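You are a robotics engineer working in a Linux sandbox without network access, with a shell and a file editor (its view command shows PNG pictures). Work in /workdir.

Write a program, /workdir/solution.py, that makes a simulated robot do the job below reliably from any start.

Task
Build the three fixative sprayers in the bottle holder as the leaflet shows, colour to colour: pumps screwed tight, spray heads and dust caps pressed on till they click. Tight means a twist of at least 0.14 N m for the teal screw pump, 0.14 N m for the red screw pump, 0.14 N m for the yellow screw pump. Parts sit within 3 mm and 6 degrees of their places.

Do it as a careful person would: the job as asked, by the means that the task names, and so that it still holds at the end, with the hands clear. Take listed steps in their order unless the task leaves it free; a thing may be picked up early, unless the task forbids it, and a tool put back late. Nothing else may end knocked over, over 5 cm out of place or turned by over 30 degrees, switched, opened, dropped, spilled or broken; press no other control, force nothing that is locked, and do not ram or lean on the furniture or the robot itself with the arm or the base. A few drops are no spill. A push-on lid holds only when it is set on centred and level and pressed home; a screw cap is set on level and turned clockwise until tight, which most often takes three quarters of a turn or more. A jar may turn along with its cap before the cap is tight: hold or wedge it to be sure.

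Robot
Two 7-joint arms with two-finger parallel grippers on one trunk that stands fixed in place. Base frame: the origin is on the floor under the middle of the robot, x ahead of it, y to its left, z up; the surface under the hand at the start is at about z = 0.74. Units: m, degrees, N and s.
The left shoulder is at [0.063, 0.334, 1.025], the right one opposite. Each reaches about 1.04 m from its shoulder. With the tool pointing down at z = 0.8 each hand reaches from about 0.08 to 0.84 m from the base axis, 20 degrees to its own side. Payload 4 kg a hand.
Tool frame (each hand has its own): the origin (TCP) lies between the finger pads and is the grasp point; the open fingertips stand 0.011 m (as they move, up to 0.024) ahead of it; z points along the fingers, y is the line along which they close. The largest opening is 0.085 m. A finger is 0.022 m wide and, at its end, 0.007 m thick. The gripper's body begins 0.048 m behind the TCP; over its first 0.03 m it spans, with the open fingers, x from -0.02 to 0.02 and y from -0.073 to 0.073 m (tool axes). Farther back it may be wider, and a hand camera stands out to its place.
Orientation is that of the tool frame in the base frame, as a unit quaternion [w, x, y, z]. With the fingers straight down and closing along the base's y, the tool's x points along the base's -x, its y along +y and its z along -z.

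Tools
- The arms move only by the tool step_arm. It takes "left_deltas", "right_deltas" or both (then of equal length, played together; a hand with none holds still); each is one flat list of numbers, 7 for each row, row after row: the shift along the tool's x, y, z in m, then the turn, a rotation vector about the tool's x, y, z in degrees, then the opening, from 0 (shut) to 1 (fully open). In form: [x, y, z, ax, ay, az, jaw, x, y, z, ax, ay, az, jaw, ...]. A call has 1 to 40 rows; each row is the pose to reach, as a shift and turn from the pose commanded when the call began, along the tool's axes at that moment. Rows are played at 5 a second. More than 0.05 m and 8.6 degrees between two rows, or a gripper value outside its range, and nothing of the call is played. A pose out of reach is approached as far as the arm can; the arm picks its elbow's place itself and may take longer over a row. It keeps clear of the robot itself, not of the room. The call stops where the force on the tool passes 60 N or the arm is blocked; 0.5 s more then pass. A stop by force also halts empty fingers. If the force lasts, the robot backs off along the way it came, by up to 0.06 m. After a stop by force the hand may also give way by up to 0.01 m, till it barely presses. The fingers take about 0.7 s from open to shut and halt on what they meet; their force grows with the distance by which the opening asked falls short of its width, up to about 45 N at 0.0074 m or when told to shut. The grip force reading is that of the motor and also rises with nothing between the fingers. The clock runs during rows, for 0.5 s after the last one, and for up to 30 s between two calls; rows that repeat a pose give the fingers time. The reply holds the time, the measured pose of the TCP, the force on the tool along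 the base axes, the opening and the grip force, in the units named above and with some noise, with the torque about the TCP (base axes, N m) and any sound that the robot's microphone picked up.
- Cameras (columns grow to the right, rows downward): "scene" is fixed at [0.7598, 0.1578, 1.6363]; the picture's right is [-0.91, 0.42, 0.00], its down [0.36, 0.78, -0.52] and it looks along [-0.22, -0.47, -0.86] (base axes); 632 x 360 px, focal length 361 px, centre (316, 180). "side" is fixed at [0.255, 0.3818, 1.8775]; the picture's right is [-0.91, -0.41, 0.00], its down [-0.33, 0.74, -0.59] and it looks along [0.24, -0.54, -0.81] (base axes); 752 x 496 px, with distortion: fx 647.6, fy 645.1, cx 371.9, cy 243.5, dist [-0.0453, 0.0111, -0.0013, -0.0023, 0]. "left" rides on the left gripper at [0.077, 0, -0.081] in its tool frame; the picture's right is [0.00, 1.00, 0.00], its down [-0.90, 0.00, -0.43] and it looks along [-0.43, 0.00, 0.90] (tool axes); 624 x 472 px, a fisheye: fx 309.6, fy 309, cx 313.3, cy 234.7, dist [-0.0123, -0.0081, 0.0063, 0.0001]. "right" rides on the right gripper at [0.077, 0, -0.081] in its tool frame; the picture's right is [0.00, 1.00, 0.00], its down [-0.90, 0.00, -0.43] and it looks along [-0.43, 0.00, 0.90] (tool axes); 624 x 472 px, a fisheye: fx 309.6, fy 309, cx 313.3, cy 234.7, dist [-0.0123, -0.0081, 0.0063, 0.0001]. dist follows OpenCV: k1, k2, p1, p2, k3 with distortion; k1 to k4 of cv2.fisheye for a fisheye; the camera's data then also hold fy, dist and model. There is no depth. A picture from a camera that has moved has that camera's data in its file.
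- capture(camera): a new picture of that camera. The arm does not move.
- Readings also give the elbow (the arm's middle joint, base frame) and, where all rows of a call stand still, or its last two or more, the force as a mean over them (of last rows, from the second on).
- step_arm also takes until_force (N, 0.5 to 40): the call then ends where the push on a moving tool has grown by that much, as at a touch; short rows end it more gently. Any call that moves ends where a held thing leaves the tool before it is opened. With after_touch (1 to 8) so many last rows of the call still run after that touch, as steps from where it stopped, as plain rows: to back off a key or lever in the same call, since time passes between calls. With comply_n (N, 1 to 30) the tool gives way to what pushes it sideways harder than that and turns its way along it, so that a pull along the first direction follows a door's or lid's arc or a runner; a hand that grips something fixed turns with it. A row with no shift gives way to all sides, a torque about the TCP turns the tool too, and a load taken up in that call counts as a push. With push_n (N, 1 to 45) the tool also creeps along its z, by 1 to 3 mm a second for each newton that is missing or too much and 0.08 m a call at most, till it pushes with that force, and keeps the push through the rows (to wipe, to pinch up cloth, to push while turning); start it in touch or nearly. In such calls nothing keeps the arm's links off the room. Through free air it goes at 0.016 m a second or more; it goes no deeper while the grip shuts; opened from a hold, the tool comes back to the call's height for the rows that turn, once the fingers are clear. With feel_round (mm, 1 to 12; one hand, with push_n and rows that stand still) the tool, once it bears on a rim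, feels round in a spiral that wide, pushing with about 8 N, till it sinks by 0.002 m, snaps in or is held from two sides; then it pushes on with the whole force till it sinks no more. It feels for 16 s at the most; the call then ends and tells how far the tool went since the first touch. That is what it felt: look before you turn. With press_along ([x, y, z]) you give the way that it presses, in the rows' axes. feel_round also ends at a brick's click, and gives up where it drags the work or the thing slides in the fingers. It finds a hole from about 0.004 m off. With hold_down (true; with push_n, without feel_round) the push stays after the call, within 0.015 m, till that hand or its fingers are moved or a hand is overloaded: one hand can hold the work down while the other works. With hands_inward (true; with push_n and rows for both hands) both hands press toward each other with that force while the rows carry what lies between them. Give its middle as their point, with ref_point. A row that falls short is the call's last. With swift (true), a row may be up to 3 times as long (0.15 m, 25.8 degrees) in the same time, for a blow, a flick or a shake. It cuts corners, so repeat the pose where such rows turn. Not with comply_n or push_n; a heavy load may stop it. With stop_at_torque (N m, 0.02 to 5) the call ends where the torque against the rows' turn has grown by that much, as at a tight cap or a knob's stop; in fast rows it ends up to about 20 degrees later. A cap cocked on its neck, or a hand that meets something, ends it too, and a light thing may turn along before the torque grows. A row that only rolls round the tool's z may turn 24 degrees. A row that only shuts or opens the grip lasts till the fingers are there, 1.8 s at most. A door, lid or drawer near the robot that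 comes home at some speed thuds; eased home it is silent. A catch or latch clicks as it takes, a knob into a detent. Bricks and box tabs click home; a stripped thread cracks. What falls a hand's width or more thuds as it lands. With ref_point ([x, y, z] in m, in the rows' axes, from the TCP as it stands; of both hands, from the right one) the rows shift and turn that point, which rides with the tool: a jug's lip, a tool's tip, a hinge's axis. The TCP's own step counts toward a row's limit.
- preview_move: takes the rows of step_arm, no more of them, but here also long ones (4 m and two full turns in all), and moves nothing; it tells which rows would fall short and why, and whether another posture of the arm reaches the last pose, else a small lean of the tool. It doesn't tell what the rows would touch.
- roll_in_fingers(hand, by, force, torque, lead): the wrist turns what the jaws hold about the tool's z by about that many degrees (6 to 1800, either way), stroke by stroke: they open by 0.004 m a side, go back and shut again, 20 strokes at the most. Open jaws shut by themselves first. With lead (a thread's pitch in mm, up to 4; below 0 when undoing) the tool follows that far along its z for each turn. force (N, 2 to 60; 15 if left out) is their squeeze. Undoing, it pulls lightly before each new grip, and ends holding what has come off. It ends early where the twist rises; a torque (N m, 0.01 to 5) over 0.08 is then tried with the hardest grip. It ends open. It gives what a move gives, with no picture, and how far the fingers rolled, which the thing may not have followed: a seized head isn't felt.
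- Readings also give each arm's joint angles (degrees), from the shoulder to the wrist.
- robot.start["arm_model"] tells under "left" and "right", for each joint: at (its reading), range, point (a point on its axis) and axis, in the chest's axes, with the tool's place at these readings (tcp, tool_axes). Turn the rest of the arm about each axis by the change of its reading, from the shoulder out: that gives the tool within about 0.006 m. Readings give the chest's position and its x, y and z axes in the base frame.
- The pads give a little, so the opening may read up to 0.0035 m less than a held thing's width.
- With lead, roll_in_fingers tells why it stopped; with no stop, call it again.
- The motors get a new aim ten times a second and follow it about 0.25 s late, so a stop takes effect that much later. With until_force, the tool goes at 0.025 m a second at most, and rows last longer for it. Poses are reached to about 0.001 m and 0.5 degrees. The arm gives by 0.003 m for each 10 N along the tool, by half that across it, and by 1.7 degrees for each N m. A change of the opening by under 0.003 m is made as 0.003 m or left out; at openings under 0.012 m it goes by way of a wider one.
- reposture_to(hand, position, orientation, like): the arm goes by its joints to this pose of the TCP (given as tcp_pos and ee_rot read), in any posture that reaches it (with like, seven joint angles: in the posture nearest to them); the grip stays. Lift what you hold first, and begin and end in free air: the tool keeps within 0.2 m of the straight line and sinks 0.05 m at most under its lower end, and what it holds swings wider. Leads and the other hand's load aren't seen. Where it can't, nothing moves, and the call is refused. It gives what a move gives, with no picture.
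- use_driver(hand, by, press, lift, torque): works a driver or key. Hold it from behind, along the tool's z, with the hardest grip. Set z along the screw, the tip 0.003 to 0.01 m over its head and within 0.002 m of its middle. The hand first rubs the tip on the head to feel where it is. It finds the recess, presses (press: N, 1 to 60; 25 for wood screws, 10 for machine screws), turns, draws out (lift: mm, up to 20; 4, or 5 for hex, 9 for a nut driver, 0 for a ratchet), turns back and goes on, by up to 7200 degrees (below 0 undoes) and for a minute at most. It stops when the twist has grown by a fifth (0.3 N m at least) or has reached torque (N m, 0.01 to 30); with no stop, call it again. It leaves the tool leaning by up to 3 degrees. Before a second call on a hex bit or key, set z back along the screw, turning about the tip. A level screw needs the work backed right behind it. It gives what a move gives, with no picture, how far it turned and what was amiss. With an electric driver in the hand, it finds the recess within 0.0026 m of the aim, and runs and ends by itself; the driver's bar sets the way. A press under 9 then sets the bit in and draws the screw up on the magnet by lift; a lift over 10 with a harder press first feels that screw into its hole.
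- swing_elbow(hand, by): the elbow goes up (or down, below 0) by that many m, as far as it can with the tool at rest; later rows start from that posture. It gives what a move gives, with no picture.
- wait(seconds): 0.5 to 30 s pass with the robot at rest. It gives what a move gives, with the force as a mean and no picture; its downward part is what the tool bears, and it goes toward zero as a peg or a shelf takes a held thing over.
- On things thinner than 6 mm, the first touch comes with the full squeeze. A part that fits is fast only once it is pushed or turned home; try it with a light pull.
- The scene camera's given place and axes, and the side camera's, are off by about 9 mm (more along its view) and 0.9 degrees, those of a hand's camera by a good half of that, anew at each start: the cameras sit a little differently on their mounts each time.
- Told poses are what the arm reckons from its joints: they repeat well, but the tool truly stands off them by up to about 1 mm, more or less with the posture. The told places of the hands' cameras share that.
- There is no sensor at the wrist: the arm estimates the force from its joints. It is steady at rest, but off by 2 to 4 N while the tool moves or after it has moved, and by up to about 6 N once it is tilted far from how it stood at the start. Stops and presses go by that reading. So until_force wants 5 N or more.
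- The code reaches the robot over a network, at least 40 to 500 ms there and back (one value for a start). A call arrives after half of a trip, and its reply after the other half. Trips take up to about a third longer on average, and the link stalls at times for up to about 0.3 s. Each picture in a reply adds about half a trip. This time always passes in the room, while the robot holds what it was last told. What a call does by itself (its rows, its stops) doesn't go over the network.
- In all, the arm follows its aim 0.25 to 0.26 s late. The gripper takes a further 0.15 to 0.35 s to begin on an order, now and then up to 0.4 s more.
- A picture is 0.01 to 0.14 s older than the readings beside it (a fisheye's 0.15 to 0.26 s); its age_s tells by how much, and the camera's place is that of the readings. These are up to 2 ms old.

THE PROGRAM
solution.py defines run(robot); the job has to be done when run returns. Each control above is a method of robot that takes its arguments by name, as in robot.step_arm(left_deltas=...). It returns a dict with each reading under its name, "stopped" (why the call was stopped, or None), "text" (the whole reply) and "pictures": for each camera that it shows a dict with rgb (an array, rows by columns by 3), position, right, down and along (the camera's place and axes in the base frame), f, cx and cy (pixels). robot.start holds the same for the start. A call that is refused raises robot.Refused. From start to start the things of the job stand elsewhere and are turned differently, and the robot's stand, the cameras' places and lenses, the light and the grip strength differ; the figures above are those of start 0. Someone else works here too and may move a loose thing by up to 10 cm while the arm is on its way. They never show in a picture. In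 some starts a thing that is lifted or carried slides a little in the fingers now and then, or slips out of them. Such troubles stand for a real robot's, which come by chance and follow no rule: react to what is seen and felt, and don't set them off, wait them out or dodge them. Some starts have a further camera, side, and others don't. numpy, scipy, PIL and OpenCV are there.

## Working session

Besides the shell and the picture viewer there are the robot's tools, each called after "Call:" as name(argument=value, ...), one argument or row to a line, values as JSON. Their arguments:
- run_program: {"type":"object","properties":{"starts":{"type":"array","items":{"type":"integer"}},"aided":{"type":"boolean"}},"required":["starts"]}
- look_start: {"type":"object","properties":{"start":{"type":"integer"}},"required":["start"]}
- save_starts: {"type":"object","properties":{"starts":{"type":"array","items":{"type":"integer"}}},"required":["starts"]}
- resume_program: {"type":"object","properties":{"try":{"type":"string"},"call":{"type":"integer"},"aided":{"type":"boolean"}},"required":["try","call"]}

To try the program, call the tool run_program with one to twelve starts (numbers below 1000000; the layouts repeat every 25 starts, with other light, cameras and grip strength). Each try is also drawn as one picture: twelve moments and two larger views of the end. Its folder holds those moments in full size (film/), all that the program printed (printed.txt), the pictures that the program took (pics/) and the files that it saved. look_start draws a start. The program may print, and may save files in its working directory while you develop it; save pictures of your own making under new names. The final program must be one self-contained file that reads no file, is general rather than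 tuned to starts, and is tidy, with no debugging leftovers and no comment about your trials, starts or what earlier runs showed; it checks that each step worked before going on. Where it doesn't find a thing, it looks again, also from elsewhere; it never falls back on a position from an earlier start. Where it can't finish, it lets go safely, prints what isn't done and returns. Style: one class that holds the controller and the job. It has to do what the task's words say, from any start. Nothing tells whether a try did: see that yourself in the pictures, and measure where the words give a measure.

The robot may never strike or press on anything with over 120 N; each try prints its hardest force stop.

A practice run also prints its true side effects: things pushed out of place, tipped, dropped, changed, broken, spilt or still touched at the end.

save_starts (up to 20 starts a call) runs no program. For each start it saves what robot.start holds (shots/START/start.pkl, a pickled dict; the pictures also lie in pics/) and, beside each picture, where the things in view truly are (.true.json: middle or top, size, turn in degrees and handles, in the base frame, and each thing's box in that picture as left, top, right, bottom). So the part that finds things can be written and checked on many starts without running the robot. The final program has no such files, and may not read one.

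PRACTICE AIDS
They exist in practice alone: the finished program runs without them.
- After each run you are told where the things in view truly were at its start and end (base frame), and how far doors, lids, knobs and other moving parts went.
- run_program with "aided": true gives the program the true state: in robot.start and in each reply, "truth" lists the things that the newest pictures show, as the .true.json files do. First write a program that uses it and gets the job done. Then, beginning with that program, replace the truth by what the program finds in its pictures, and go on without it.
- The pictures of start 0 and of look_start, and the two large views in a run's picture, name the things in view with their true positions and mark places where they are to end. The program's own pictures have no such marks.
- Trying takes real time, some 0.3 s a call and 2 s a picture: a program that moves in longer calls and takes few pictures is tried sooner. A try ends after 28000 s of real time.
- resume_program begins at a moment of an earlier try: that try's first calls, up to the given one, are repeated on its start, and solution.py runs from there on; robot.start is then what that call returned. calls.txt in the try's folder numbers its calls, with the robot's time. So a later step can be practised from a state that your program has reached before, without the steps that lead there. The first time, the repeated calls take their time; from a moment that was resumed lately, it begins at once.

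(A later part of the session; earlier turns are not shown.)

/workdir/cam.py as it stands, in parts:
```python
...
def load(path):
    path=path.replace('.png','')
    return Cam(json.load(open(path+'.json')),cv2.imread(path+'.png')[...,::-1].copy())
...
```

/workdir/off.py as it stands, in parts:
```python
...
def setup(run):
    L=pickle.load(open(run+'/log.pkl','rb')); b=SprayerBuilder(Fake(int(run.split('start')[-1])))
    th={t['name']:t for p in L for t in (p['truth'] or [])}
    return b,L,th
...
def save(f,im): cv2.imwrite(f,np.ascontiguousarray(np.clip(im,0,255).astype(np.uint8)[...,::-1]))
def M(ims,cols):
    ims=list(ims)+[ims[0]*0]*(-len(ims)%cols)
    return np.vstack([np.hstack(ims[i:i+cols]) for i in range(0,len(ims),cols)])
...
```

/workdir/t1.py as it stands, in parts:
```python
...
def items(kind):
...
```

```bash
cd /workdir; cat src/d_find.py; cat off.py; cat tfind.py
```

```text
    def views_of(self, place, views, count):
        """The nearest pictures in which no fixture hides a place."""
        solids, ranked = self.solids(parts=False), []
        for view in views:
            line = place + np.linspace(0.04, 0.6, 30)[:, None] * (view.origin - place)
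            if self.in_sight(view, self.project(view, place)) and self.distance(line, solids).min() > 0:
                ranked.append((np.linalg.norm(view.origin - place), len(ranked), view))
        return [view for *_, view in sorted(ranked)[:count]]

    def guess_part(self, kind, colour, place, views, toppled):
        """The best fitting pose of a part near a spot of its colour; `toppled` also tries odd poses."""
        yaws = about(2, np.arange(0, 360, 15))[:, :, 0]
        radius, foot = max(piece[2] for piece in PROFILES[kind]), -PROFILES[kind][0][0]
        if kind == 'pump':
            rises = (0, -0.35, -0.8, 0.35) if toppled else (0, -0.35, -0.8)
            poses = [(radius * UP, level + rise * UP) for level in yaws for rise in rises]
        elif kind == 'bottle' and toppled:
            poses = [(radius * UP + shift * level, level) for level in yaws for shift in (-0.012, 0, 0.012)]
        elif kind == 'bottle':
            poses = [(foot * UP + shift, UP) for shift in [np.zeros(3), *0.008 * yaws[::3]]]
        else:
            poses = [(foot * UP, UP)] + [(radius * UP, level) for level in yaws[:12:2] if toppled]
        lift = max(0.0, place[2] - self.table - 0.02) if kind != 'bottle' else 0.0
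        base = np.array([*place[:2], self.table + lift])
        options = [self.part(kind, colour, base + offset, axis) for offset, axis in poses]
        if len(options) > 3:
            options = options[:1] + sorted(options[1:], key=lambda part: -self.match(part, views[:3], 2.5))[:3]
        for part in options:
            sway = 0.01 if part.axes[2, 2] > 0.99 else 10
            self.fit(part, views, (0.006, 0.006, 0.002 + lift, sway, sway, sway), reaches=(8, 4, 2))
        return max(options, key=lambda part: part.match + 0.05 * part.axes[2, 2])

    def smooth(self, plan, size):
        return cv2.GaussianBlur(plan, (0, 0), size / self.cell)

    def spots(self, plan, height, spacing, floor):
        """The peaks of a plan view that lie outside all known things, strongest first."""
        points = np.dstack([self.grid, np.full(plan.shape, self.table + height)])
        plan, spots = plan * (self.distance(points, self.solids()) > 0.003), []
        while plan.max() > floor and len(spots) < 12:
            spots.append(points[np.unravel_index(plan.argmax(), plan.shape)])
            plan[np.linalg.norm(points - spots[-1], axis=-1) < spacing] = 0
        return spots

    def find_parts(self, views, wanted, toppled=False):
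        """Looks for the wanted parts (kind, colour) in several pictures and notes those that it finds."""
        for key in wanted:
            self.parts.pop(key, None)
        low, middle, high = (self.plan_view(views, self.table + height) for height in (0.012, 0.04, 0.088))
        shoulders = self.smooth(high[..., WHITE], 0.008) - self.smooth(high[..., WHITE], 0.03)
        options = []
        for colour in range(3):
            bands = self.smooth(middle[..., colour], 0.012)
            searches = [(['bottle'], False, self.spots(shoulders * np.sqrt(bands), 0.088, 0.03, 0.04)),
                        (['cap', 'head', 'pump'], toppled, self.spots(self.smooth(low[..., colour], 0.0035), 0.012, 0.016, 0.25))]
            if toppled:
                searches += [(['bottle'], True, self.spots(self.smooth(low[..., colour], 0.01), 0.02, 0.03, 0.25)),
                             (['cap', 'head', 'pump'], True, self.spots(self.smooth(middle[..., colour], 0.0035), 0.04, 0.016, 0.4))]
            for kinds, odd, spots in searches:
                for place in spots:
                    near = self.views_of(place, views, 6)
                    for kind in kinds:
                        sure = [part for part in options if part.colour == colour and part.match > LEAST_MATCH[part.kind] + 0.25]
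                        settled = any(part.kind == kind or self.overlap(part, place, 0.006) for part in sure)
                        if (kind, colour) in wanted and near and not settled:
                            options.append(self.guess_part(kind, colour, place, near, odd))
        for part in sorted(options, key=lambda option: -option.match):
            taken = any(self.overlap(other, part.centre, 0.003) for other in self.parts.values())
            if part.match > LEAST_MATCH[part.kind] and (part.kind, part.colour) not in self.parts and not taken:
                self.parts[part.kind, part.colour] = part
        self.options = options

    def overlap(self, part, place, margin):
        return self.distance(place[None], self.part_solids(part))[0] < margin

    # ------------------------------------------------------------------ room to move

    @staticmethod
    def part_solids(part):
        """A part as cylinders: (centre, axes, half sizes); a cylinder has a radius and a half length."""
        return [(part.centre + (low + high) / 2 * part.axes[:, 2], part.axes, np.array([radius, (high - low) / 2]))
                for low, high, radius, _ in PROFILES[part.kind]]

    def solids(self, parts=True, without=()):
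        """All that is known to stand on the table, as boxes and cylinders."""
        solids = [(thing.centre + thing.axes @ middle, thing.axes @ axes, np.array(half))
                  for thing in (self.holder, self.stand, self.leaflet) if thing
                  for middle, half, axes in thing.boxes]
        if parts:
            solids += self.clutter
            for part in self.parts.values():
                if not any(part is other for other in without):
                    solids += self.part_solids(part)
        return solids

    @staticmethod
    def distance(points, solids, within=0.1):
        """The distance of each point from the nearest solid, up to `within`; below zero inside one."""
        flat = points.reshape(-1, 3)
        nearest = np.full(len(flat), within)
        for centre, axes, half in solids:
            local = np.abs(flat @ axes - centre @ axes)
            close = np.flatnonzero((local < half[[0, -2, -1]] + within).all(axis=1))
            local = local[close]
            if len(half) == 2:
                local = np.column_stack([np.hypot(local[:, 0], local[:, 1]), local[:, 2]])
            beyond = local - half
            gap = np.linalg.norm(np.maximum(beyond, 0), axis=1) + np.minimum(beyond.max(axis=1), 0)
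            nearest[close] = np.minimum(nearest[close], gap)
        return nearest.reshape(points.shape[:-1])
"""offline harness"""
import pickle,glob,numpy as np,cv2,time,os,sys
np.set_printoptions(precision=3,suppress=True,linewidth=200)
src=''.join(open(f).read() for f in sorted(glob.glob('/workdir/src/[a-y]_*.py')))
open('/workdir/core.py','w').write(src)
from core import *
def q2R(q): return Rotation.from_quat([q[1],q[2],q[3],q[0]]).as_matrix()
class Fake:
    def __init__(s,n): s.start=pickle.load(open(f'/workdir/shots/{n%25}/start.pkl','rb'))
def mkview(b,p):
    r=p['read']; return b.make_view(p,np.array(r['right_tcp_pos']),q2R(r['right_ee_rot']),r['right_width'])
def setup(run):
    L=pickle.load(open(run+'/log.pkl','rb')); b=SprayerBuilder(Fake(int(run.split('start')[-1])))
    th={t['name']:t for p in L for t in (p['truth'] or [])}
    return b,L,th
def draw(b,view,things,scale=2,im=None):
    if im is None: im=cv2.resize(view.rgb.clip(0,255).astype(np.uint8),None,fx=scale,fy=scale,interpolation=cv2.INTER_CUBIC)
    for t in things:
        if t is None: continue
        P=b.outline(t,view.origin)[0]
        for u,v in (b.project(view,P)+.5)*scale-.5:
            if 0<u<im.shape[1] and 0<v<im.shape[0]: cv2.circle(im,(int(round(u)),int(round(v))),1 if scale>2 else 0,(255,0,255) if scale>2 else (0,0,255),-1)
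    return im
def save(f,im): cv2.imwrite(f,np.ascontiguousarray(np.clip(im,0,255).astype(np.uint8)[...,::-1]))
def M(ims,cols):
    ims=list(ims)+[ims[0]*0]*(-len(ims)%cols)
    return np.vstack([np.hstack(ims[i:i+cols]) for i in range(0,len(ims),cols)])
NAME={'bottle':'small %s bottle','pump':'%s screw pump','head':'%s spray head','cap':'%s dust cap'}
ALL=[(k,c) for k in PROFILES for c in range(3)]
def tcentre(p): return p.centre+p.axes[:,2]*{'bottle':0.0005,'pump':-0.03075}.get(p.kind,0)
def world(run):
    b,L,th=setup(run); V=[mkview(b,p) for p in L]
    b.holder=b.find_holder(V[:9]); b.calibrate(V); b.stand=b.find_stand(V); b.leaflet=b.find_leaflet(V); return b,V,th
RUNS=sorted(glob.glob('runs/018_*'),key=lambda r:int(r.split('start')[1]))
from off import *
for run in RUNS:
    b,V,th=world(run); t0=time.time(); b.find_parts(V,ALL); out=[]
    for k,c in ALL:
        p=b.parts.get((k,c)); T=np.array(th[NAME[k]%COLOURS[c]]['centre'])
        if p is None: out.append(f'{k}{c} MISSING'); continue
        wrong=[o.match for o in b.options if (o.kind,o.colour)==(k,c) and np.linalg.norm(tcentre(o)-T)>0.01]
        out.append(f'{k[0]}{np.linalg.norm(tcentre(p)-T)*1000:.0f}/{p.match*100:.0f}/{max(wrong+[0])*100:.0f}')
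    print(run[14:],' '.join(out),len(b.options),round(time.time()-t0,1))
    pickle.dump((b.holder,b.stand,b.leaflet,b.parts,b.table),open(f'w{run[14:]}.pkl','wb'))
```

```bash
cd /workdir; cat solution.py; cat kin.py
```

```text
import numpy as np, cv2, pickle
from scipy.spatial.transform import Rotation as Rot

def q2R(q): return Rot.from_quat([q[1],q[2],q[3],q[0]]).as_matrix()
def R2q(R):
    q=Rot.from_matrix(R).as_quat(); return [float(q[3]),float(q[0]),float(q[1]),float(q[2])]
DOWN=np.diag([-1.,1.,-1.])
def Rz(a): return Rot.from_euler('z',a,degrees=True).as_matrix()
def Ry(a): return Rot.from_euler('y',a,degrees=True).as_matrix()
def Rx(a): return Rot.from_euler('x',a,degrees=True).as_matrix()
class C:
    def __init__(s,robot):
        s.r=robot; s.last=robot.start; s.log=[]; s.jaw={h:min(1,s.last[h+'_width']/0.085) for h in('left','right')}
        s.th={}
        s.note(robot.start)
    def note(s,r):
        for t in (r.get('truth') or []): s.th[t['name']]=t
    def pose(s,h): return np.array(s.last[h+'_tcp_pos']), q2R(s.last[h+'_ee_rot'])
    def show(s,h,tag=''):
        L=s.last
        extra=[l for l in L['text'].split('\n') if not any(l.startswith(k) for k in ('clock','left_','right_','chest','left joints','right joints'))]
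        print(tag,h[0],L['clock'],L[h+'_tcp_pos'],'F',L[h+'_wrist_force'],'T',L[h+'_torque'],'w',L[h+'_width'],L[h+'_grip_force'],'q',[round(a) for a in L[h+'_joint angles']],L['stopped'],extra)
    def call(s,name,h,tag='',**kw):
        s.last=getattr(s.r,name)(**kw); s.note(s.last); s.show(h,tag); return s.last
    def rows(s,h,rows,tag='',**kw):
        return s.call('step_arm',h,tag,**{h+'_deltas':[float(x) for r in rows for x in r]},**kw)
    def move(s,h,p,R=None,jaw=None,step=0.04,tag='',hold=1,**kw):
        p0,R0=s.pose(h)
        if R is None: R=R0
        if jaw is not None: s.jaw[h]=jaw
        d=R0.T@(np.array(p)-p0); rv=Rot.from_matrix(R0.T@R).as_rotvec(degrees=True)
        n=int(max(1,np.ceil(np.linalg.norm(d)/step),np.ceil(np.linalg.norm(rv)/8)))
        n=min(n,40-hold)
        rows=[list(d*i/n)+list(rv*i/n)+[s.jaw[h]] for i in range(1,n+1)]
        return s.rows(h,rows+rows[-1:]*hold,tag,**kw)
    def rel(s,h,d,**kw): return s.move(h,s.pose(h)[0]+np.array(d),**kw)
    def grip(s,h,w):
        s.jaw[h]=min(1,max(0,w/0.085)); return s.rows(h,[[0]*6+[s.jaw[h]]]*3,'grip')
    def cap(s,c,tag=''):
        r=s.r.capture(camera=c); s.note(r)
        p=dict(r['pictures'][c]); p.update(cam=c,tag=tag,read={k:v for k,v in s.last.items() if k not in('pictures',)},truth=r.get('truth')); s.log.append(p)
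        pickle.dump(s.log,open('log.pkl','wb')); return p
    def t(s,n):
        t=s.th[n]; print('   TRUTH',n,{k:v for k,v in t.items() if k not in('name','box','size')}); return np.array(t['centre'])
    def look(s,h,target,dist,yaw,tilt=0):
        R=Rz(yaw)@Ry(-tilt)@DOWN
        cam=np.array(target)-dist*R@np.array([-0.43,0,0.903])
        return cam-R@np.array([0.077,0,-0.081]),R
def rot(axis, deg):
    """Rotation matrices about a base axis (0, 1, 2) for an angle or an array of angles."""
    a = np.radians(np.asarray(deg, float))
    m = np.zeros(a.shape + (3, 3))
    i, j = (axis + 1) % 3, (axis + 2) % 3
    m[..., axis, axis] = 1
    m[..., i, i] = m[..., j, j] = np.cos(a)
    m[..., j, i] = np.sin(a)
    m[..., i, j] = -np.sin(a)
    return m
def unit(v):
    v = np.asarray(v, float)
    return v / (np.linalg.norm(v, axis=-1, keepdims=True) + 1e-12)
class Arm:
    def __init__(s,start,h):
        m=start['arm_model'][h]; pt=np.array(m['point']); ch=np.array(start['chest position'])
        s.S=ch+[pt[0][0],pt[0][1],pt[1][2]]; s.sg=np.sign(m['axis'][0][2]); s.lim=np.array(m['range'])
        s.L=[np.linalg.norm(pt[3]-pt[1]),np.linalg.norm(pt[5]-pt[3]),np.linalg.norm(np.array(m['tcp'])-pt[5])]
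    def fk(s,q):
        q=np.asarray(q,float); g=s.sg
        A=rot(2,g*q[...,0])@rot(1,q[...,1]); B=A@rot(2,-g*q[...,2])@rot(1,q[...,3]); R=B@rot(2,-g*q[...,4])@rot(1,q[...,5])@rot(2,180-g*q[...,6])
        E=s.S+s.L[0]*A[...,2]; W=E+s.L[1]*B[...,2]
        return W+s.L[2]*R[...,2],R,E,W
    def ik(s,p,R,sw):
        """p (n,3), R (n,3,3), sw (k,) -> q (n,2k,7), slack (n,2k)"""
        a,b,c=s.L; g=s.sg
        W=p-c*R[...,2]; v=W-s.S; d=np.linalg.norm(v,axis=-1); n=v/d[:,None]; dc=np.clip(d,a-b+1e-3,a+b-1e-4)
        up=unit(np.array([0,0,1.])-n*n[:,2:]); side=np.cross(n,up)
        al=(dc*dc+a*a-b*b)/(2*dc); r=np.sqrt(a*a-al*al); t=np.radians(sw)[None,:,None]
        u=(al[:,None,None]*n[:,None]+r[:,None,None]*(up[:,None]*np.cos(t)+side[:,None]*np.sin(t)))/a
        f=unit((n*dc[:,None])[:,None]-a*u)
        q1=np.degrees(np.arctan2(u[...,1],u[...,0])); q2=np.degrees(np.arccos(u[...,2]))
        A=rot(2,q1)@rot(1,q2); fl=np.einsum('...ji,...j->...i',A,f)
        q3=np.degrees(np.arctan2(fl[...,1],fl[...,0])); q4=np.degrees(np.arccos(np.clip(fl[...,2],-1,1)))
        M=np.swapaxes(A@rot(2,q3)@rot(1,q4),-1,-2)@(R@rot(2,180))[:,None]
        q5=np.degrees(np.arctan2(M[...,1,2],M[...,0,2])); q6=np.degrees(np.arccos(np.clip(M[...,2,2],-1,1))); q7=np.degrees(np.arctan2(M[...,2,1],-M[...,2,0]))
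        qa=np.stack([g*q1,q2,-g*q3,q4,-g*q5,q6,-g*q7],-1); qb=qa*[1,1,1,1,1,-1,1]+[0,0,0,0,180,0,180]
        q=(np.concatenate([qa,qb],1)+180)%360-180
        slack=np.minimum(q-s.lim[:,0],s.lim[:,1]-q).min(-1)
        return q,np.where((d>a+b)[:,None],-1000*(d-a-b)[:,None]-2,slack)
def best(arm,p,R,ref=None,sw=np.arange(-50,51,10.)):
    q,sl=arm.ik(np.array([p]),np.array([R]),sw); q=q[0]; sl=sl[0]
    cost=np.abs(np.r_[sw,sw])*0.3-np.minimum(sl,30)*2+np.maximum(0,np.abs(q[:,4])-90)
    if ref is not None: cost+=np.abs(q-ref).sum(1)*0.05
    i=cost.argmin(); return q[i],sl[i]
def repo(c,h,p,R,q=None):
    arm=Arm(START[0],h)
    if q is None: q,sl=best(arm,np.array(p),R)
    print('   like',q.round())
    return c.call('reposture_to',h,'repo',hand=h,position=[float(x) for x in p],orientation=R2q(R),like=[float(x) for x in q])
START=[{'chest position':[0,0,1.0246],'arm_model':{'left': {'at': [45.47, 24.64, -3.46, 84.88, 1.55, 70.56, 130.91], 'range': [[-175.0, 175.0], [-126.0, 126.0], [-175.0, 175.0], [2.0, 145.0], [-175.0, 175.0], [-117.0, 117.0], [-175.0, 175.0]], 'point': [[0.06, 0.33, -0.1284], [0.0638, 0.3338, 0.0], [0.1299, 0.2757, 0.1912], [0.1866, 0.209, 0.3826], [0.3105, 0.0562, 0.3133], [0.3757, -0.0194, 0.2779], [0.3755, -0.0194, 0.1105]], 'axis': [[0.0, 0.0, -1.0], [0.7128, 0.7013, 0.0], [0.2924, -0.2972, 0.9089], [0.75, 0.661, -0.0251], [0.617, -0.7128, -0.3334], [0.7562, 0.6544, 0.0003], [-0.0002, 0.0008, -1.0]], 'slides': [False, False, False, False, False, False, False], 'tcp': [0.3755, -0.0193, -0.0316], 'tool_axes': [[-1.0, 0.0007, 0.0002], [0.0007, 1.0, 0.0008], [-0.0002, 0.0008, -1.0]]}, 'right': {'at': [-2.25, 19.01, 38.12, 80.34, -11.66, 84.58, -140.03], 'range': [[-175.0, 175.0], [-126.0, 126.0], [-175.0, 175.0], [2.0, 145.0], [-175.0, 175.0], [-117.0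, 117.0], [-175.0, 175.0]], 'point': [[0.06, -0.33, -0.1284], [0.0598, -0.3354, 0.0], [0.128, -0.3444, 0.1989], [0.2004, -0.3423, 0.3965], [0.3635, -0.4706, 0.3756], [0.4444, -0.5381, 0.3657], [0.4446, -0.538, 0.1982]], 'axis': [[0.0, 0.0, 1.0], [0.0393, 0.9992, 0.0], [-0.3255, 0.0128, -0.9455], [0.6141, 0.7632, -0.2011], [-0.7634, 0.639, 0.094], [0.6419, 0.7668, 0.0002], [-0.0005, 0.0002, 1.0]], 'slides': [False, False, False, False, False, False, False], 'tcp': [0.4447, -0.5381, 0.0562], 'tool_axes': [[-1.0, -0.0007, -0.0005], [-0.0007, 1.0, -0.0002], [0.0005, -0.0002, -1.0]]}}}]
def split(R):
    sw=unit(np.cross([0,0,-1.],R[:,2]))*np.arccos(np.clip(-R[2,2],-1,1))
    t=Rot.from_rotvec(-sw).as_matrix()@R@DOWN
    return sw,np.degrees(np.arctan2(t[1,0],t[0,0]))
def go(c,h,p1,R1):
    arm=Arm(START[0],h); p0,R0=c.pose(h); s0,y0=split(R0); s1,y1=split(R1); d=(y1-y0+180)%360-180; opts=[]
    for dy in (d,d-360*np.sign(d)):
        n=int(max(np.linalg.norm(p1-p0)/0.04,np.hypot(dy,np.degrees(np.linalg.norm(s1-s0)))/7.5))+1; t=np.arange(1,n+1)/n
        P=p0+t[:,None]*(p1-p0); R=Rot.from_rotvec(s0+t[:,None]*(s1-s0)).as_matrix()@rot(2,y0+t*dy)@DOWN
        q,sl=arm.ik(P,R,np.array([-20,0,20.])); opts.append((min(sl[:,:3].min(0).max(),8)-abs(dy)*0.001,P,R))
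    _,P,R=max(opts,key=lambda o:o[0]); P=np.vstack([P,P[-1:]]); R=np.concatenate([R,R[-1:]])
    while len(P):
        p,R0=c.pose(h); n=min(len(P),21)
        c.rows(h,np.c_[(P[:n]-p)@R0,Rot.from_matrix(R0.T@R[:n]).as_rotvec(degrees=True),np.ones(n)]); P=P[n:]; R=R[n:]
def run(robot):
    c=C(robot); h='right'
    p,R=c.pose('left'); az=np.degrees(np.arctan2(p[1]-0.33,p[0]-0.06))
    go(c,'left',np.array([0.40,0.36,1.07]),Rz(5-az)@R)
    for (x,y,z,yaw,tilt) in [(0.58,-0.60,1.02,90,0),(0.58,-0.35,1.02,90,0),(0.58,-0.10,1.02,90,0),(0.60,-0.05,1.02,180,-15),(0.60,-0.33,1.02,180,0),(0.60,-0.60,1.02,180,-15),(0.58,-0.55,1.02,270,0),(0.58,-0.28,1.02,270,0),(0.56,-0.02,1.02,270,0)]:
        go(c,h,np.array([x,y,z]),Rz(yaw)@Ry(-tilt)@DOWN); c.cap(h,'survey')
    for yaw,tilt in ((270,20),(180,-25),(90,20),(90,-35)):
        p,R=c.look(h,(0.62,-0.32,0.77),0.30,yaw,tilt); go(c,h,p,R); c.cap(h,'cal')
    print('-'*1500)
def rot(axis, deg):
    """Rotation matrices about a base axis (0, 1, 2) for an angle or an array of angles."""
    a = np.radians(np.asarray(deg, float))
    m = np.zeros(a.shape + (3, 3))
    i, j = (axis + 1) % 3, (axis + 2) % 3
    m[..., axis, axis] = 1
    m[..., i, i] = m[..., j, j] = np.cos(a)
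    m[..., j, i] = np.sin(a)
    m[..., i, j] = -np.sin(a)
    return m
def unit(v):
    v = np.asarray(v, float)
    return v / (np.linalg.norm(v, axis=-1, keepdims=True) + 1e-12)
class Arm:
    def __init__(s,start,h):
        m=start['arm_model'][h]; pt=np.array(m['point']); ch=np.array(start['chest position'])
        s.S=ch+[pt[0][0],pt[0][1],pt[1][2]]; s.sg=np.sign(m['axis'][0][2]); s.lim=np.array(m['range'])
        s.L=[np.linalg.norm(pt[3]-pt[1]),np.linalg.norm(pt[5]-pt[3]),np.linalg.norm(np.array(m['tcp'])-pt[5])]
    def fk(s,q):
        q=np.asarray(q,float); g=s.sg
        A=rot(2,g*q[...,0])@rot(1,q[...,1]); B=A@rot(2,-g*q[...,2])@rot(1,q[...,3]); R=B@rot(2,-g*q[...,4])@rot(1,q[...,5])@rot(2,180-g*q[...,6])
        E=s.S+s.L[0]*A[...,2]; W=E+s.L[1]*B[...,2]
        return W+s.L[2]*R[...,2],R,E,W
    def ik(s,p,R,sw):
        """p (n,3), R (n,3,3), sw (k,) -> q (n,2k,7), slack (n,2k)"""
        a,b,c=s.L; g=s.sg
        W=p-c*R[...,2]; v=W-s.S; d=np.linalg.norm(v,axis=-1); n=v/d[:,None]; dc=np.clip(d,a-b+1e-3,a+b-1e-4)
        up=unit(np.array([0,0,1.])-n*n[:,2:]); side=np.cross(n,up)
        al=(dc*dc+a*a-b*b)/(2*dc); r=np.sqrt(a*a-al*al); t=np.radians(sw)[None,:,None]
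        u=(al[:,None,None]*n[:,None]+r[:,None,None]*(up[:,None]*np.cos(t)+side[:,None]*np.sin(t)))/a
        f=unit((n*dc[:,None])[:,None]-a*u)
        q1=np.degrees(np.arctan2(u[...,1],u[...,0])); q2=np.degrees(np.arccos(u[...,2]))
        A=rot(2,q1)@rot(1,q2); fl=np.einsum('...ji,...j->...i',A,f)
        q3=np.degrees(np.arctan2(fl[...,1],fl[...,0])); q4=np.degrees(np.arccos(np.clip(fl[...,2],-1,1)))
        M=np.swapaxes(A@rot(2,q3)@rot(1,q4),-1,-2)@(R@rot(2,180))[:,None]
        q5=np.degrees(np.arctan2(M[...,1,2],M[...,0,2])); q6=np.degrees(np.arccos(np.clip(M[...,2,2],-1,1))); q7=np.degrees(np.arctan2(M[...,2,1],-M[...,2,0]))
        qa=np.stack([g*q1,q2,-g*q3,q4,-g*q5,q6,-g*q7],-1); qb=qa*[1,1,1,1,1,-1,1]+[0,0,0,0,180,0,180]
        q=(np.concatenate([qa,qb],1)+180)%360-180
        slack=np.minimum(q-s.lim[:,0],s.lim[:,1]-q).min(-1)
        return q,np.where((d>a+b)[:,None],-1000*(d-a-b)[:,None]-2,slack)
```

View /workdir/start0/pics/000_side.png

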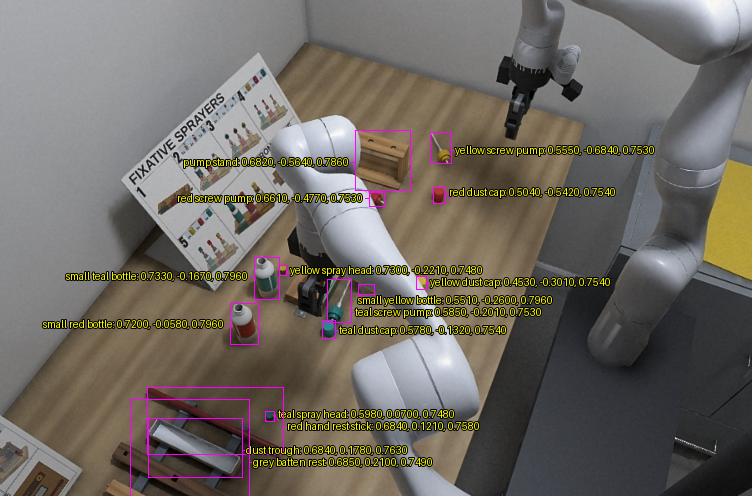

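```bash
cd /workdir; cat > t3.py <<'E'
from off import *
b,L,th=setup('runs/018_start2')
save('m1.png',cv2.resize(M([p['rgb'] for p in L[:12]],4),None,fx=0.7,fy=0.7,interpolation=cv2.INTER_AREA))
for k,t in th.items(): print(k,{a:v for a,v in t.items() if a not in ('name','box')})
for n in range(25):
    s=pickle.load(open(f'shots/{n}/start.pkl','rb'))
    print(n,s['right_tcp_pos'],s['right_joint angles'],s['left_tcp_pos'],s['left_joint angles'][6],s['chest position'],list(s['pictures']))
E
python3 t3.py; cat runs/018_start2/calls.txt | head -40
```

```text
small teal bottle {'centre': [0.5, -0.103, 0.796], 'size': [0.04, 0.04, 0.112], 'yaw': 76.0, 'tilt': 0, 'foot_top_z': [0.74, 0.852]}
small red bottle {'centre': [0.586, 0.039, 0.796], 'size': [0.04, 0.04, 0.112], 'yaw': 88.0, 'tilt': 0, 'foot_top_z': [0.74, 0.852]}
small yellow bottle {'centre': [0.606, -0.051, 0.796], 'size': [0.04, 0.04, 0.112], 'yaw': 0.0, 'tilt': 0, 'foot_top_z': [0.74, 0.852]}
teal screw pump {'centre': [0.716, -0.441, 0.753], 'size': [0.029, 0.029, 0.112], 'yaw': 59.0, 'tilt': 88, 'foot_top_z': [0.733, 0.773]}
teal spray head {'centre': [0.698, -0.187, 0.748], 'size': [0.015, 0.015, 0.016], 'yaw': 89.0, 'tilt': 0, 'foot_top_z': [0.74, 0.756]}
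teal dust cap {'centre': [0.522, -0.637, 0.754], 'size': [0.025, 0.025, 0.029], 'yaw': -15.0, 'tilt': 0, 'foot_top_z': [0.74, 0.769]}
red screw pump {'centre': [0.568, -0.633, 0.753], 'size': [0.029, 0.029, 0.112], 'yaw': 132.0, 'tilt': 88, 'foot_top_z': [0.733, 0.773]}
red spray head {'centre': [0.669, -0.061, 0.748], 'size': [0.015, 0.015, 0.016], 'yaw': 113.0, 'tilt': 0, 'foot_top_z': [0.74, 0.756]}
red dust cap {'centre': [0.673, -0.257, 0.754], 'size': [0.025, 0.025, 0.029], 'yaw': -13.0, 'tilt': 0, 'foot_top_z': [0.74, 0.769]}
yellow screw pump {'centre': [0.663, -0.373, 0.753], 'size': [0.029, 0.029, 0.112], 'yaw': -23.0, 'tilt': 88, 'foot_top_z': [0.733, 0.773]}
yellow spray head {'centre': [0.721, -0.238, 0.748], 'size': [0.015, 0.015, 0.016], 'yaw': -31.0, 'tilt': 0, 'foot_top_z': [0.74, 0.756]}
yellow dust cap {'centre': [0.496, -0.179, 0.754], 'size': [0.025, 0.025, 0.029], 'yaw': -75.0, 'tilt': 0, 'foot_top_z': [0.74, 0.769]}
pump stand {'centre': [0.572, -0.579, 0.786], 'size': [0.17, 0.08, 0.092], 'yaw': -16.0, 'tilt': 0, 'foot_top_z': [0.74, 0.832]}
ledge rail {'centre': [0.634, 0.295, 0.766], 'size': [0.19, 0.022, 0.028], 'yaw': 0.0, 'tilt': 0, 'foot_top_z': [0.752, 0.78]}
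easel base {'centre': [0.61, 0.5, 0.755], 'size': [0.3, 0.16, 0.03], 'yaw': -90.0, 'tilt': 0, 'foot_top_z': [0.74, 0.77]}
top rail {'centre': [0.634, 0.238, 0.759], 'size': [0.244, 0.028, 0.014], 'yaw': 0.0, 'tilt': 0, 'foot_top_z': [0.752, 0.766]}
sprayer leaflet {'centre': [0.883, -0.29, 0.873], 'size': [0.42, 0.193, 0.265], 'yaw': -90.0, 'tilt': 0, 'foot_top_z': [0.74, 1.005]}
red hand rest stick {'centre': [0.634, 0.121, 0.758], 'size': [0.28, 0.012, 0.012], 'yaw': 0.0, 'tilt': 13, 'foot_top_z': [0.751, 0.765]}
dust trough {'centre': [0.634, 0.178, 0.763], 'size': [0.17, 0.032, 0.022], 'yaw': 0.0, 'tilt': 0, 'foot_top_z': [0.752, 0.774]}
grey batten rest {'centre': [0.635, 0.21, 0.749], 'size': [0.21, 0.128, 0.018], 'yaw': -90.0, 'tilt': 0, 'foot_top_z': [0.74, 0.758]}
0 [0.3731, -0.5672, 1.0196] [-21.3, 13.3, 20.1, 96.9, -4.8, 70.6, -137.5] [0.5364, -0.0819, 1.0105] 135.1 [0.0001, 0.0, 1.0246] ['scene', 'right', 'left', 'side']
1 [0.3607, -0.5273, 1.0542] [-9.2, 7.5, 28.0, 97.7, -3.6, 75.7, -142.0] [0.3753, -0.0312, 1.0911] 131.3 [-0.0, -0.0001, 1.0247] ['scene', 'right', 'left', 'side']
2 [0.4433, -0.6027, 1.0501] [-18.4, 23.3, 26.7, 78.2, -10.4, 80.9, -135.2] [0.3741, -0.0401, 1.0286] 132.3 [0.0, 0.0001, 1.0248] ['scene', 'right', 'left', 'side']
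3 [0.4031, -0.5757, 1.014] [-20.5, 17.5, 20.6, 92.5, -6.4, 71.1, -137.7] [0.3747, -0.0363, 1.0333] 132.5 [-0.0002, 0.0, 1.0249] ['scene', 'right', 'left', 'side']
4 [0.4447, -0.5382, 1.081] [-2.3, 19.0, 38.1, 80.3, -11.7, 84.6, -140.0] [0.3755, -0.0193, 0.9932] 130.9 [-0.0, -0.0001, 1.0246] ['scene', 'right', 'left', 'side']
5 [0.4218, -0.4069, 1.0239] [47.6, 26.5, 86.8, 101.1, -26.9, 78.6, -135.4] [0.3763, 0.0147, 0.9905] 132.2 [0.0001, 0.0001, 1.0246] ['scene', 'right', 'left', 'side']
6 [0.4647, -0.6104, 1.0528] [-18.0, 26.5, 28.1, 73.0, -12.2, 83.4, -135.1] [0.5368, -0.0871, 0.9901] 140.3 [-0.0, -0.0002, 1.0248] ['scene', 'right', 'left', 'side']
7 [0.4001, -0.6057, 1.0549] [-28.9, 17.9, 14.6, 83.6, -4.6, 79.1, -136.5] [0.5423, -0.0349, 1.0672] 138.7 [0.0, -0.0001, 1.0248] ['scene', 'right', 'left', 'side']
8 [0.3847, -0.527, 1.0725] [-2.9, 10.2, 34.8, 91.8, -5.9, 79.8, -141.6] [0.5429, -0.0146, 1.0706] 145.5 [-0.0001, -0.0, 1.025] ['scene', 'right', 'left', 'side']
9 [0.468, -0.4176, 1.0593] [28.8, 20.5, 58.6, 87.9, -17.5, 81.4, -149.3] [0.3744, -0.0368, 1.0465] 132.2 [-0.0, -0.0001, 1.0246] ['scene', 'right', 'left', 'side']
10 [0.4425, -0.5653, 0.9898] [-12.3, 22.9, 28.1, 90.5, -11.3, 69.4, -137.4] [0.4516, -0.0867, 1.0451] 136.8 [0.0, -0.0, 1.0249] ['scene', 'right', 'left', 'side']
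11 [0.4336, -0.5163, 1.0952] [8.2, 17.2, 48.8, 82.1, -12.9, 86.4, -139.9] [0.54, -0.0614, 1.0638] 141.8 [0.0, 0.0002, 1.0249] ['scene', 'right', 'left', 'side']
12 [0.4161, -0.4688, 1.0919] [20.7, 12.1, 53.2, 88.7, -9.7, 84.0, -147.0] [0.4532, -0.0782, 1.0944] 137.3 [0.0001, 0.0001, 1.0249] ['scene', 'right', 'left', 'side']
13 [0.488, -0.5288, 1.0046] [-0.4, 26.7, 38.3, 84.4, -16.8, 74.6, -139.8] [0.4507, -0.0904, 1.0951] 133.6 [-0.0, -0.0, 1.0248] ['scene', 'right', 'left', 'side']
14 [0.4804, -0.5046, 0.9909] [5.0, 25.8, 41.7, 89.5, -17.7, 71.5, -140.6] [0.3759, 0.0111, 1.0503] 133.0 [0.0, 0.0002, 1.0249] ['scene', 'right', 'left', 'side']
15 [0.4101, -0.5874, 1.0061] [-21.7, 19.5, 20.5, 91.1, -7.1, 70.7, -136.5] [0.3758, -0.0188, 1.0139] 124.8 [-0.0, -0.0001, 1.0248] ['scene', 'right', 'left', 'side']
16 [0.4459, -0.5013, 1.1084] [11.5, 18.4, 51.5, 78.9, -14.3, 89.5, -141.3] [0.5344, -0.0983, 1.0075] 137.1 [0.0, 0.0003, 1.0249] ['scene', 'right', 'left', 'side']
17 [0.4827, -0.5409, 1.0508] [-0.7, 25.5, 41.5, 78.0, -16.7, 82.5, -138.4] [0.3753, -0.0254, 1.0013] 130.6 [-0.0, 0.0001, 1.0248] ['scene', 'right', 'left', 'side']
18 [0.409, -0.6209, 1.0299] [-30.2, 20.9, 14.2, 84.0, -5.2, 75.8, -135.2] [0.376, -0.0009, 1.0894] 133.7 [0.0, 0.0001, 1.0248] ['scene', 'right', 'left', 'side']
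19 [0.3936, -0.5568, 1.0352] [-14.0, 14.4, 26.5, 93.1, -6.6, 74.1, -138.4] [0.3761, -0.0065, 1.0143] 130.7 [-0.0, -0.0, 1.0247] ['scene', 'right', 'left', 'side']
20 [0.4734, -0.5925, 1.0093] [-13.8, 27.7, 30.1, 79.8, -13.9, 76.1, -135.6] [0.3759, -0.0201, 0.9978] 129.4 [-0.0001, 0.0003, 1.025] ['scene', 'right', 'left', 'side']
21 [0.4567, -0.5254, 1.0797] [4.1, 20.9, 45.4, 79.9, -14.8, 85.2, -139.3] [0.5197, 0.4504, 1.0453] -136.3 [0.0001, -0.0, 1.0248] ['scene', 'right', 'left', 'side']
22 [0.5073, -0.5558, 1.0393] [-3.0, 30.1, 41.7, 73.5, -19.6, 83.4, -137.1] [0.3759, 0.0116, 1.028] 137.6 [-0.0001, -0.0001, 1.025] ['scene', 'right', 'left', 'side']
23 [0.3403, -0.5003, 1.0856] [-17.1, 2.0, 15.1, 97.2, -0.5, 80.8, -147.7] [0.3759, -0.0129, 0.9866] 133.6 [0.0001, -0.0, 1.0249] ['scene', 'right', 'left', 'side']
24 [0.4425, -0.4444, 1.0799] [24.9, 15.9, 55.8, 87.9, -13.2, 83.1, -148.5] [0.5408, -0.0551, 1.0863] 142.2 [0.0, -0.0, 1.0248] ['scene', 'right', 'left', 'side']
1 3.1 s step_arm
2 6.8 s step_arm
3 7.1 s capture
4 9.8 s step_arm
5 10.1 s capture
6 12.8 s step_arm
7 13.1 s capture
8 16.9 s step_arm
9 17.3 s capture
10 20.1 s step_arm
11 20.5 s capture
12 23.3 s step_arm
13 23.6 s capture
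14 27.5 s step_arm
15 27.8 s capture
16 30.5 s step_arm
17 30.8 s capture
18 33.6 s step_arm
19 34.0 s capture
20 36.4 s step_arm
21 36.8 s capture
22 41.4 s step_arm
23 41.8 s capture
24 46.3 s step_arm
25 46.7 s capture
26 49.5 s step_arm
27 49.9 s capture
```

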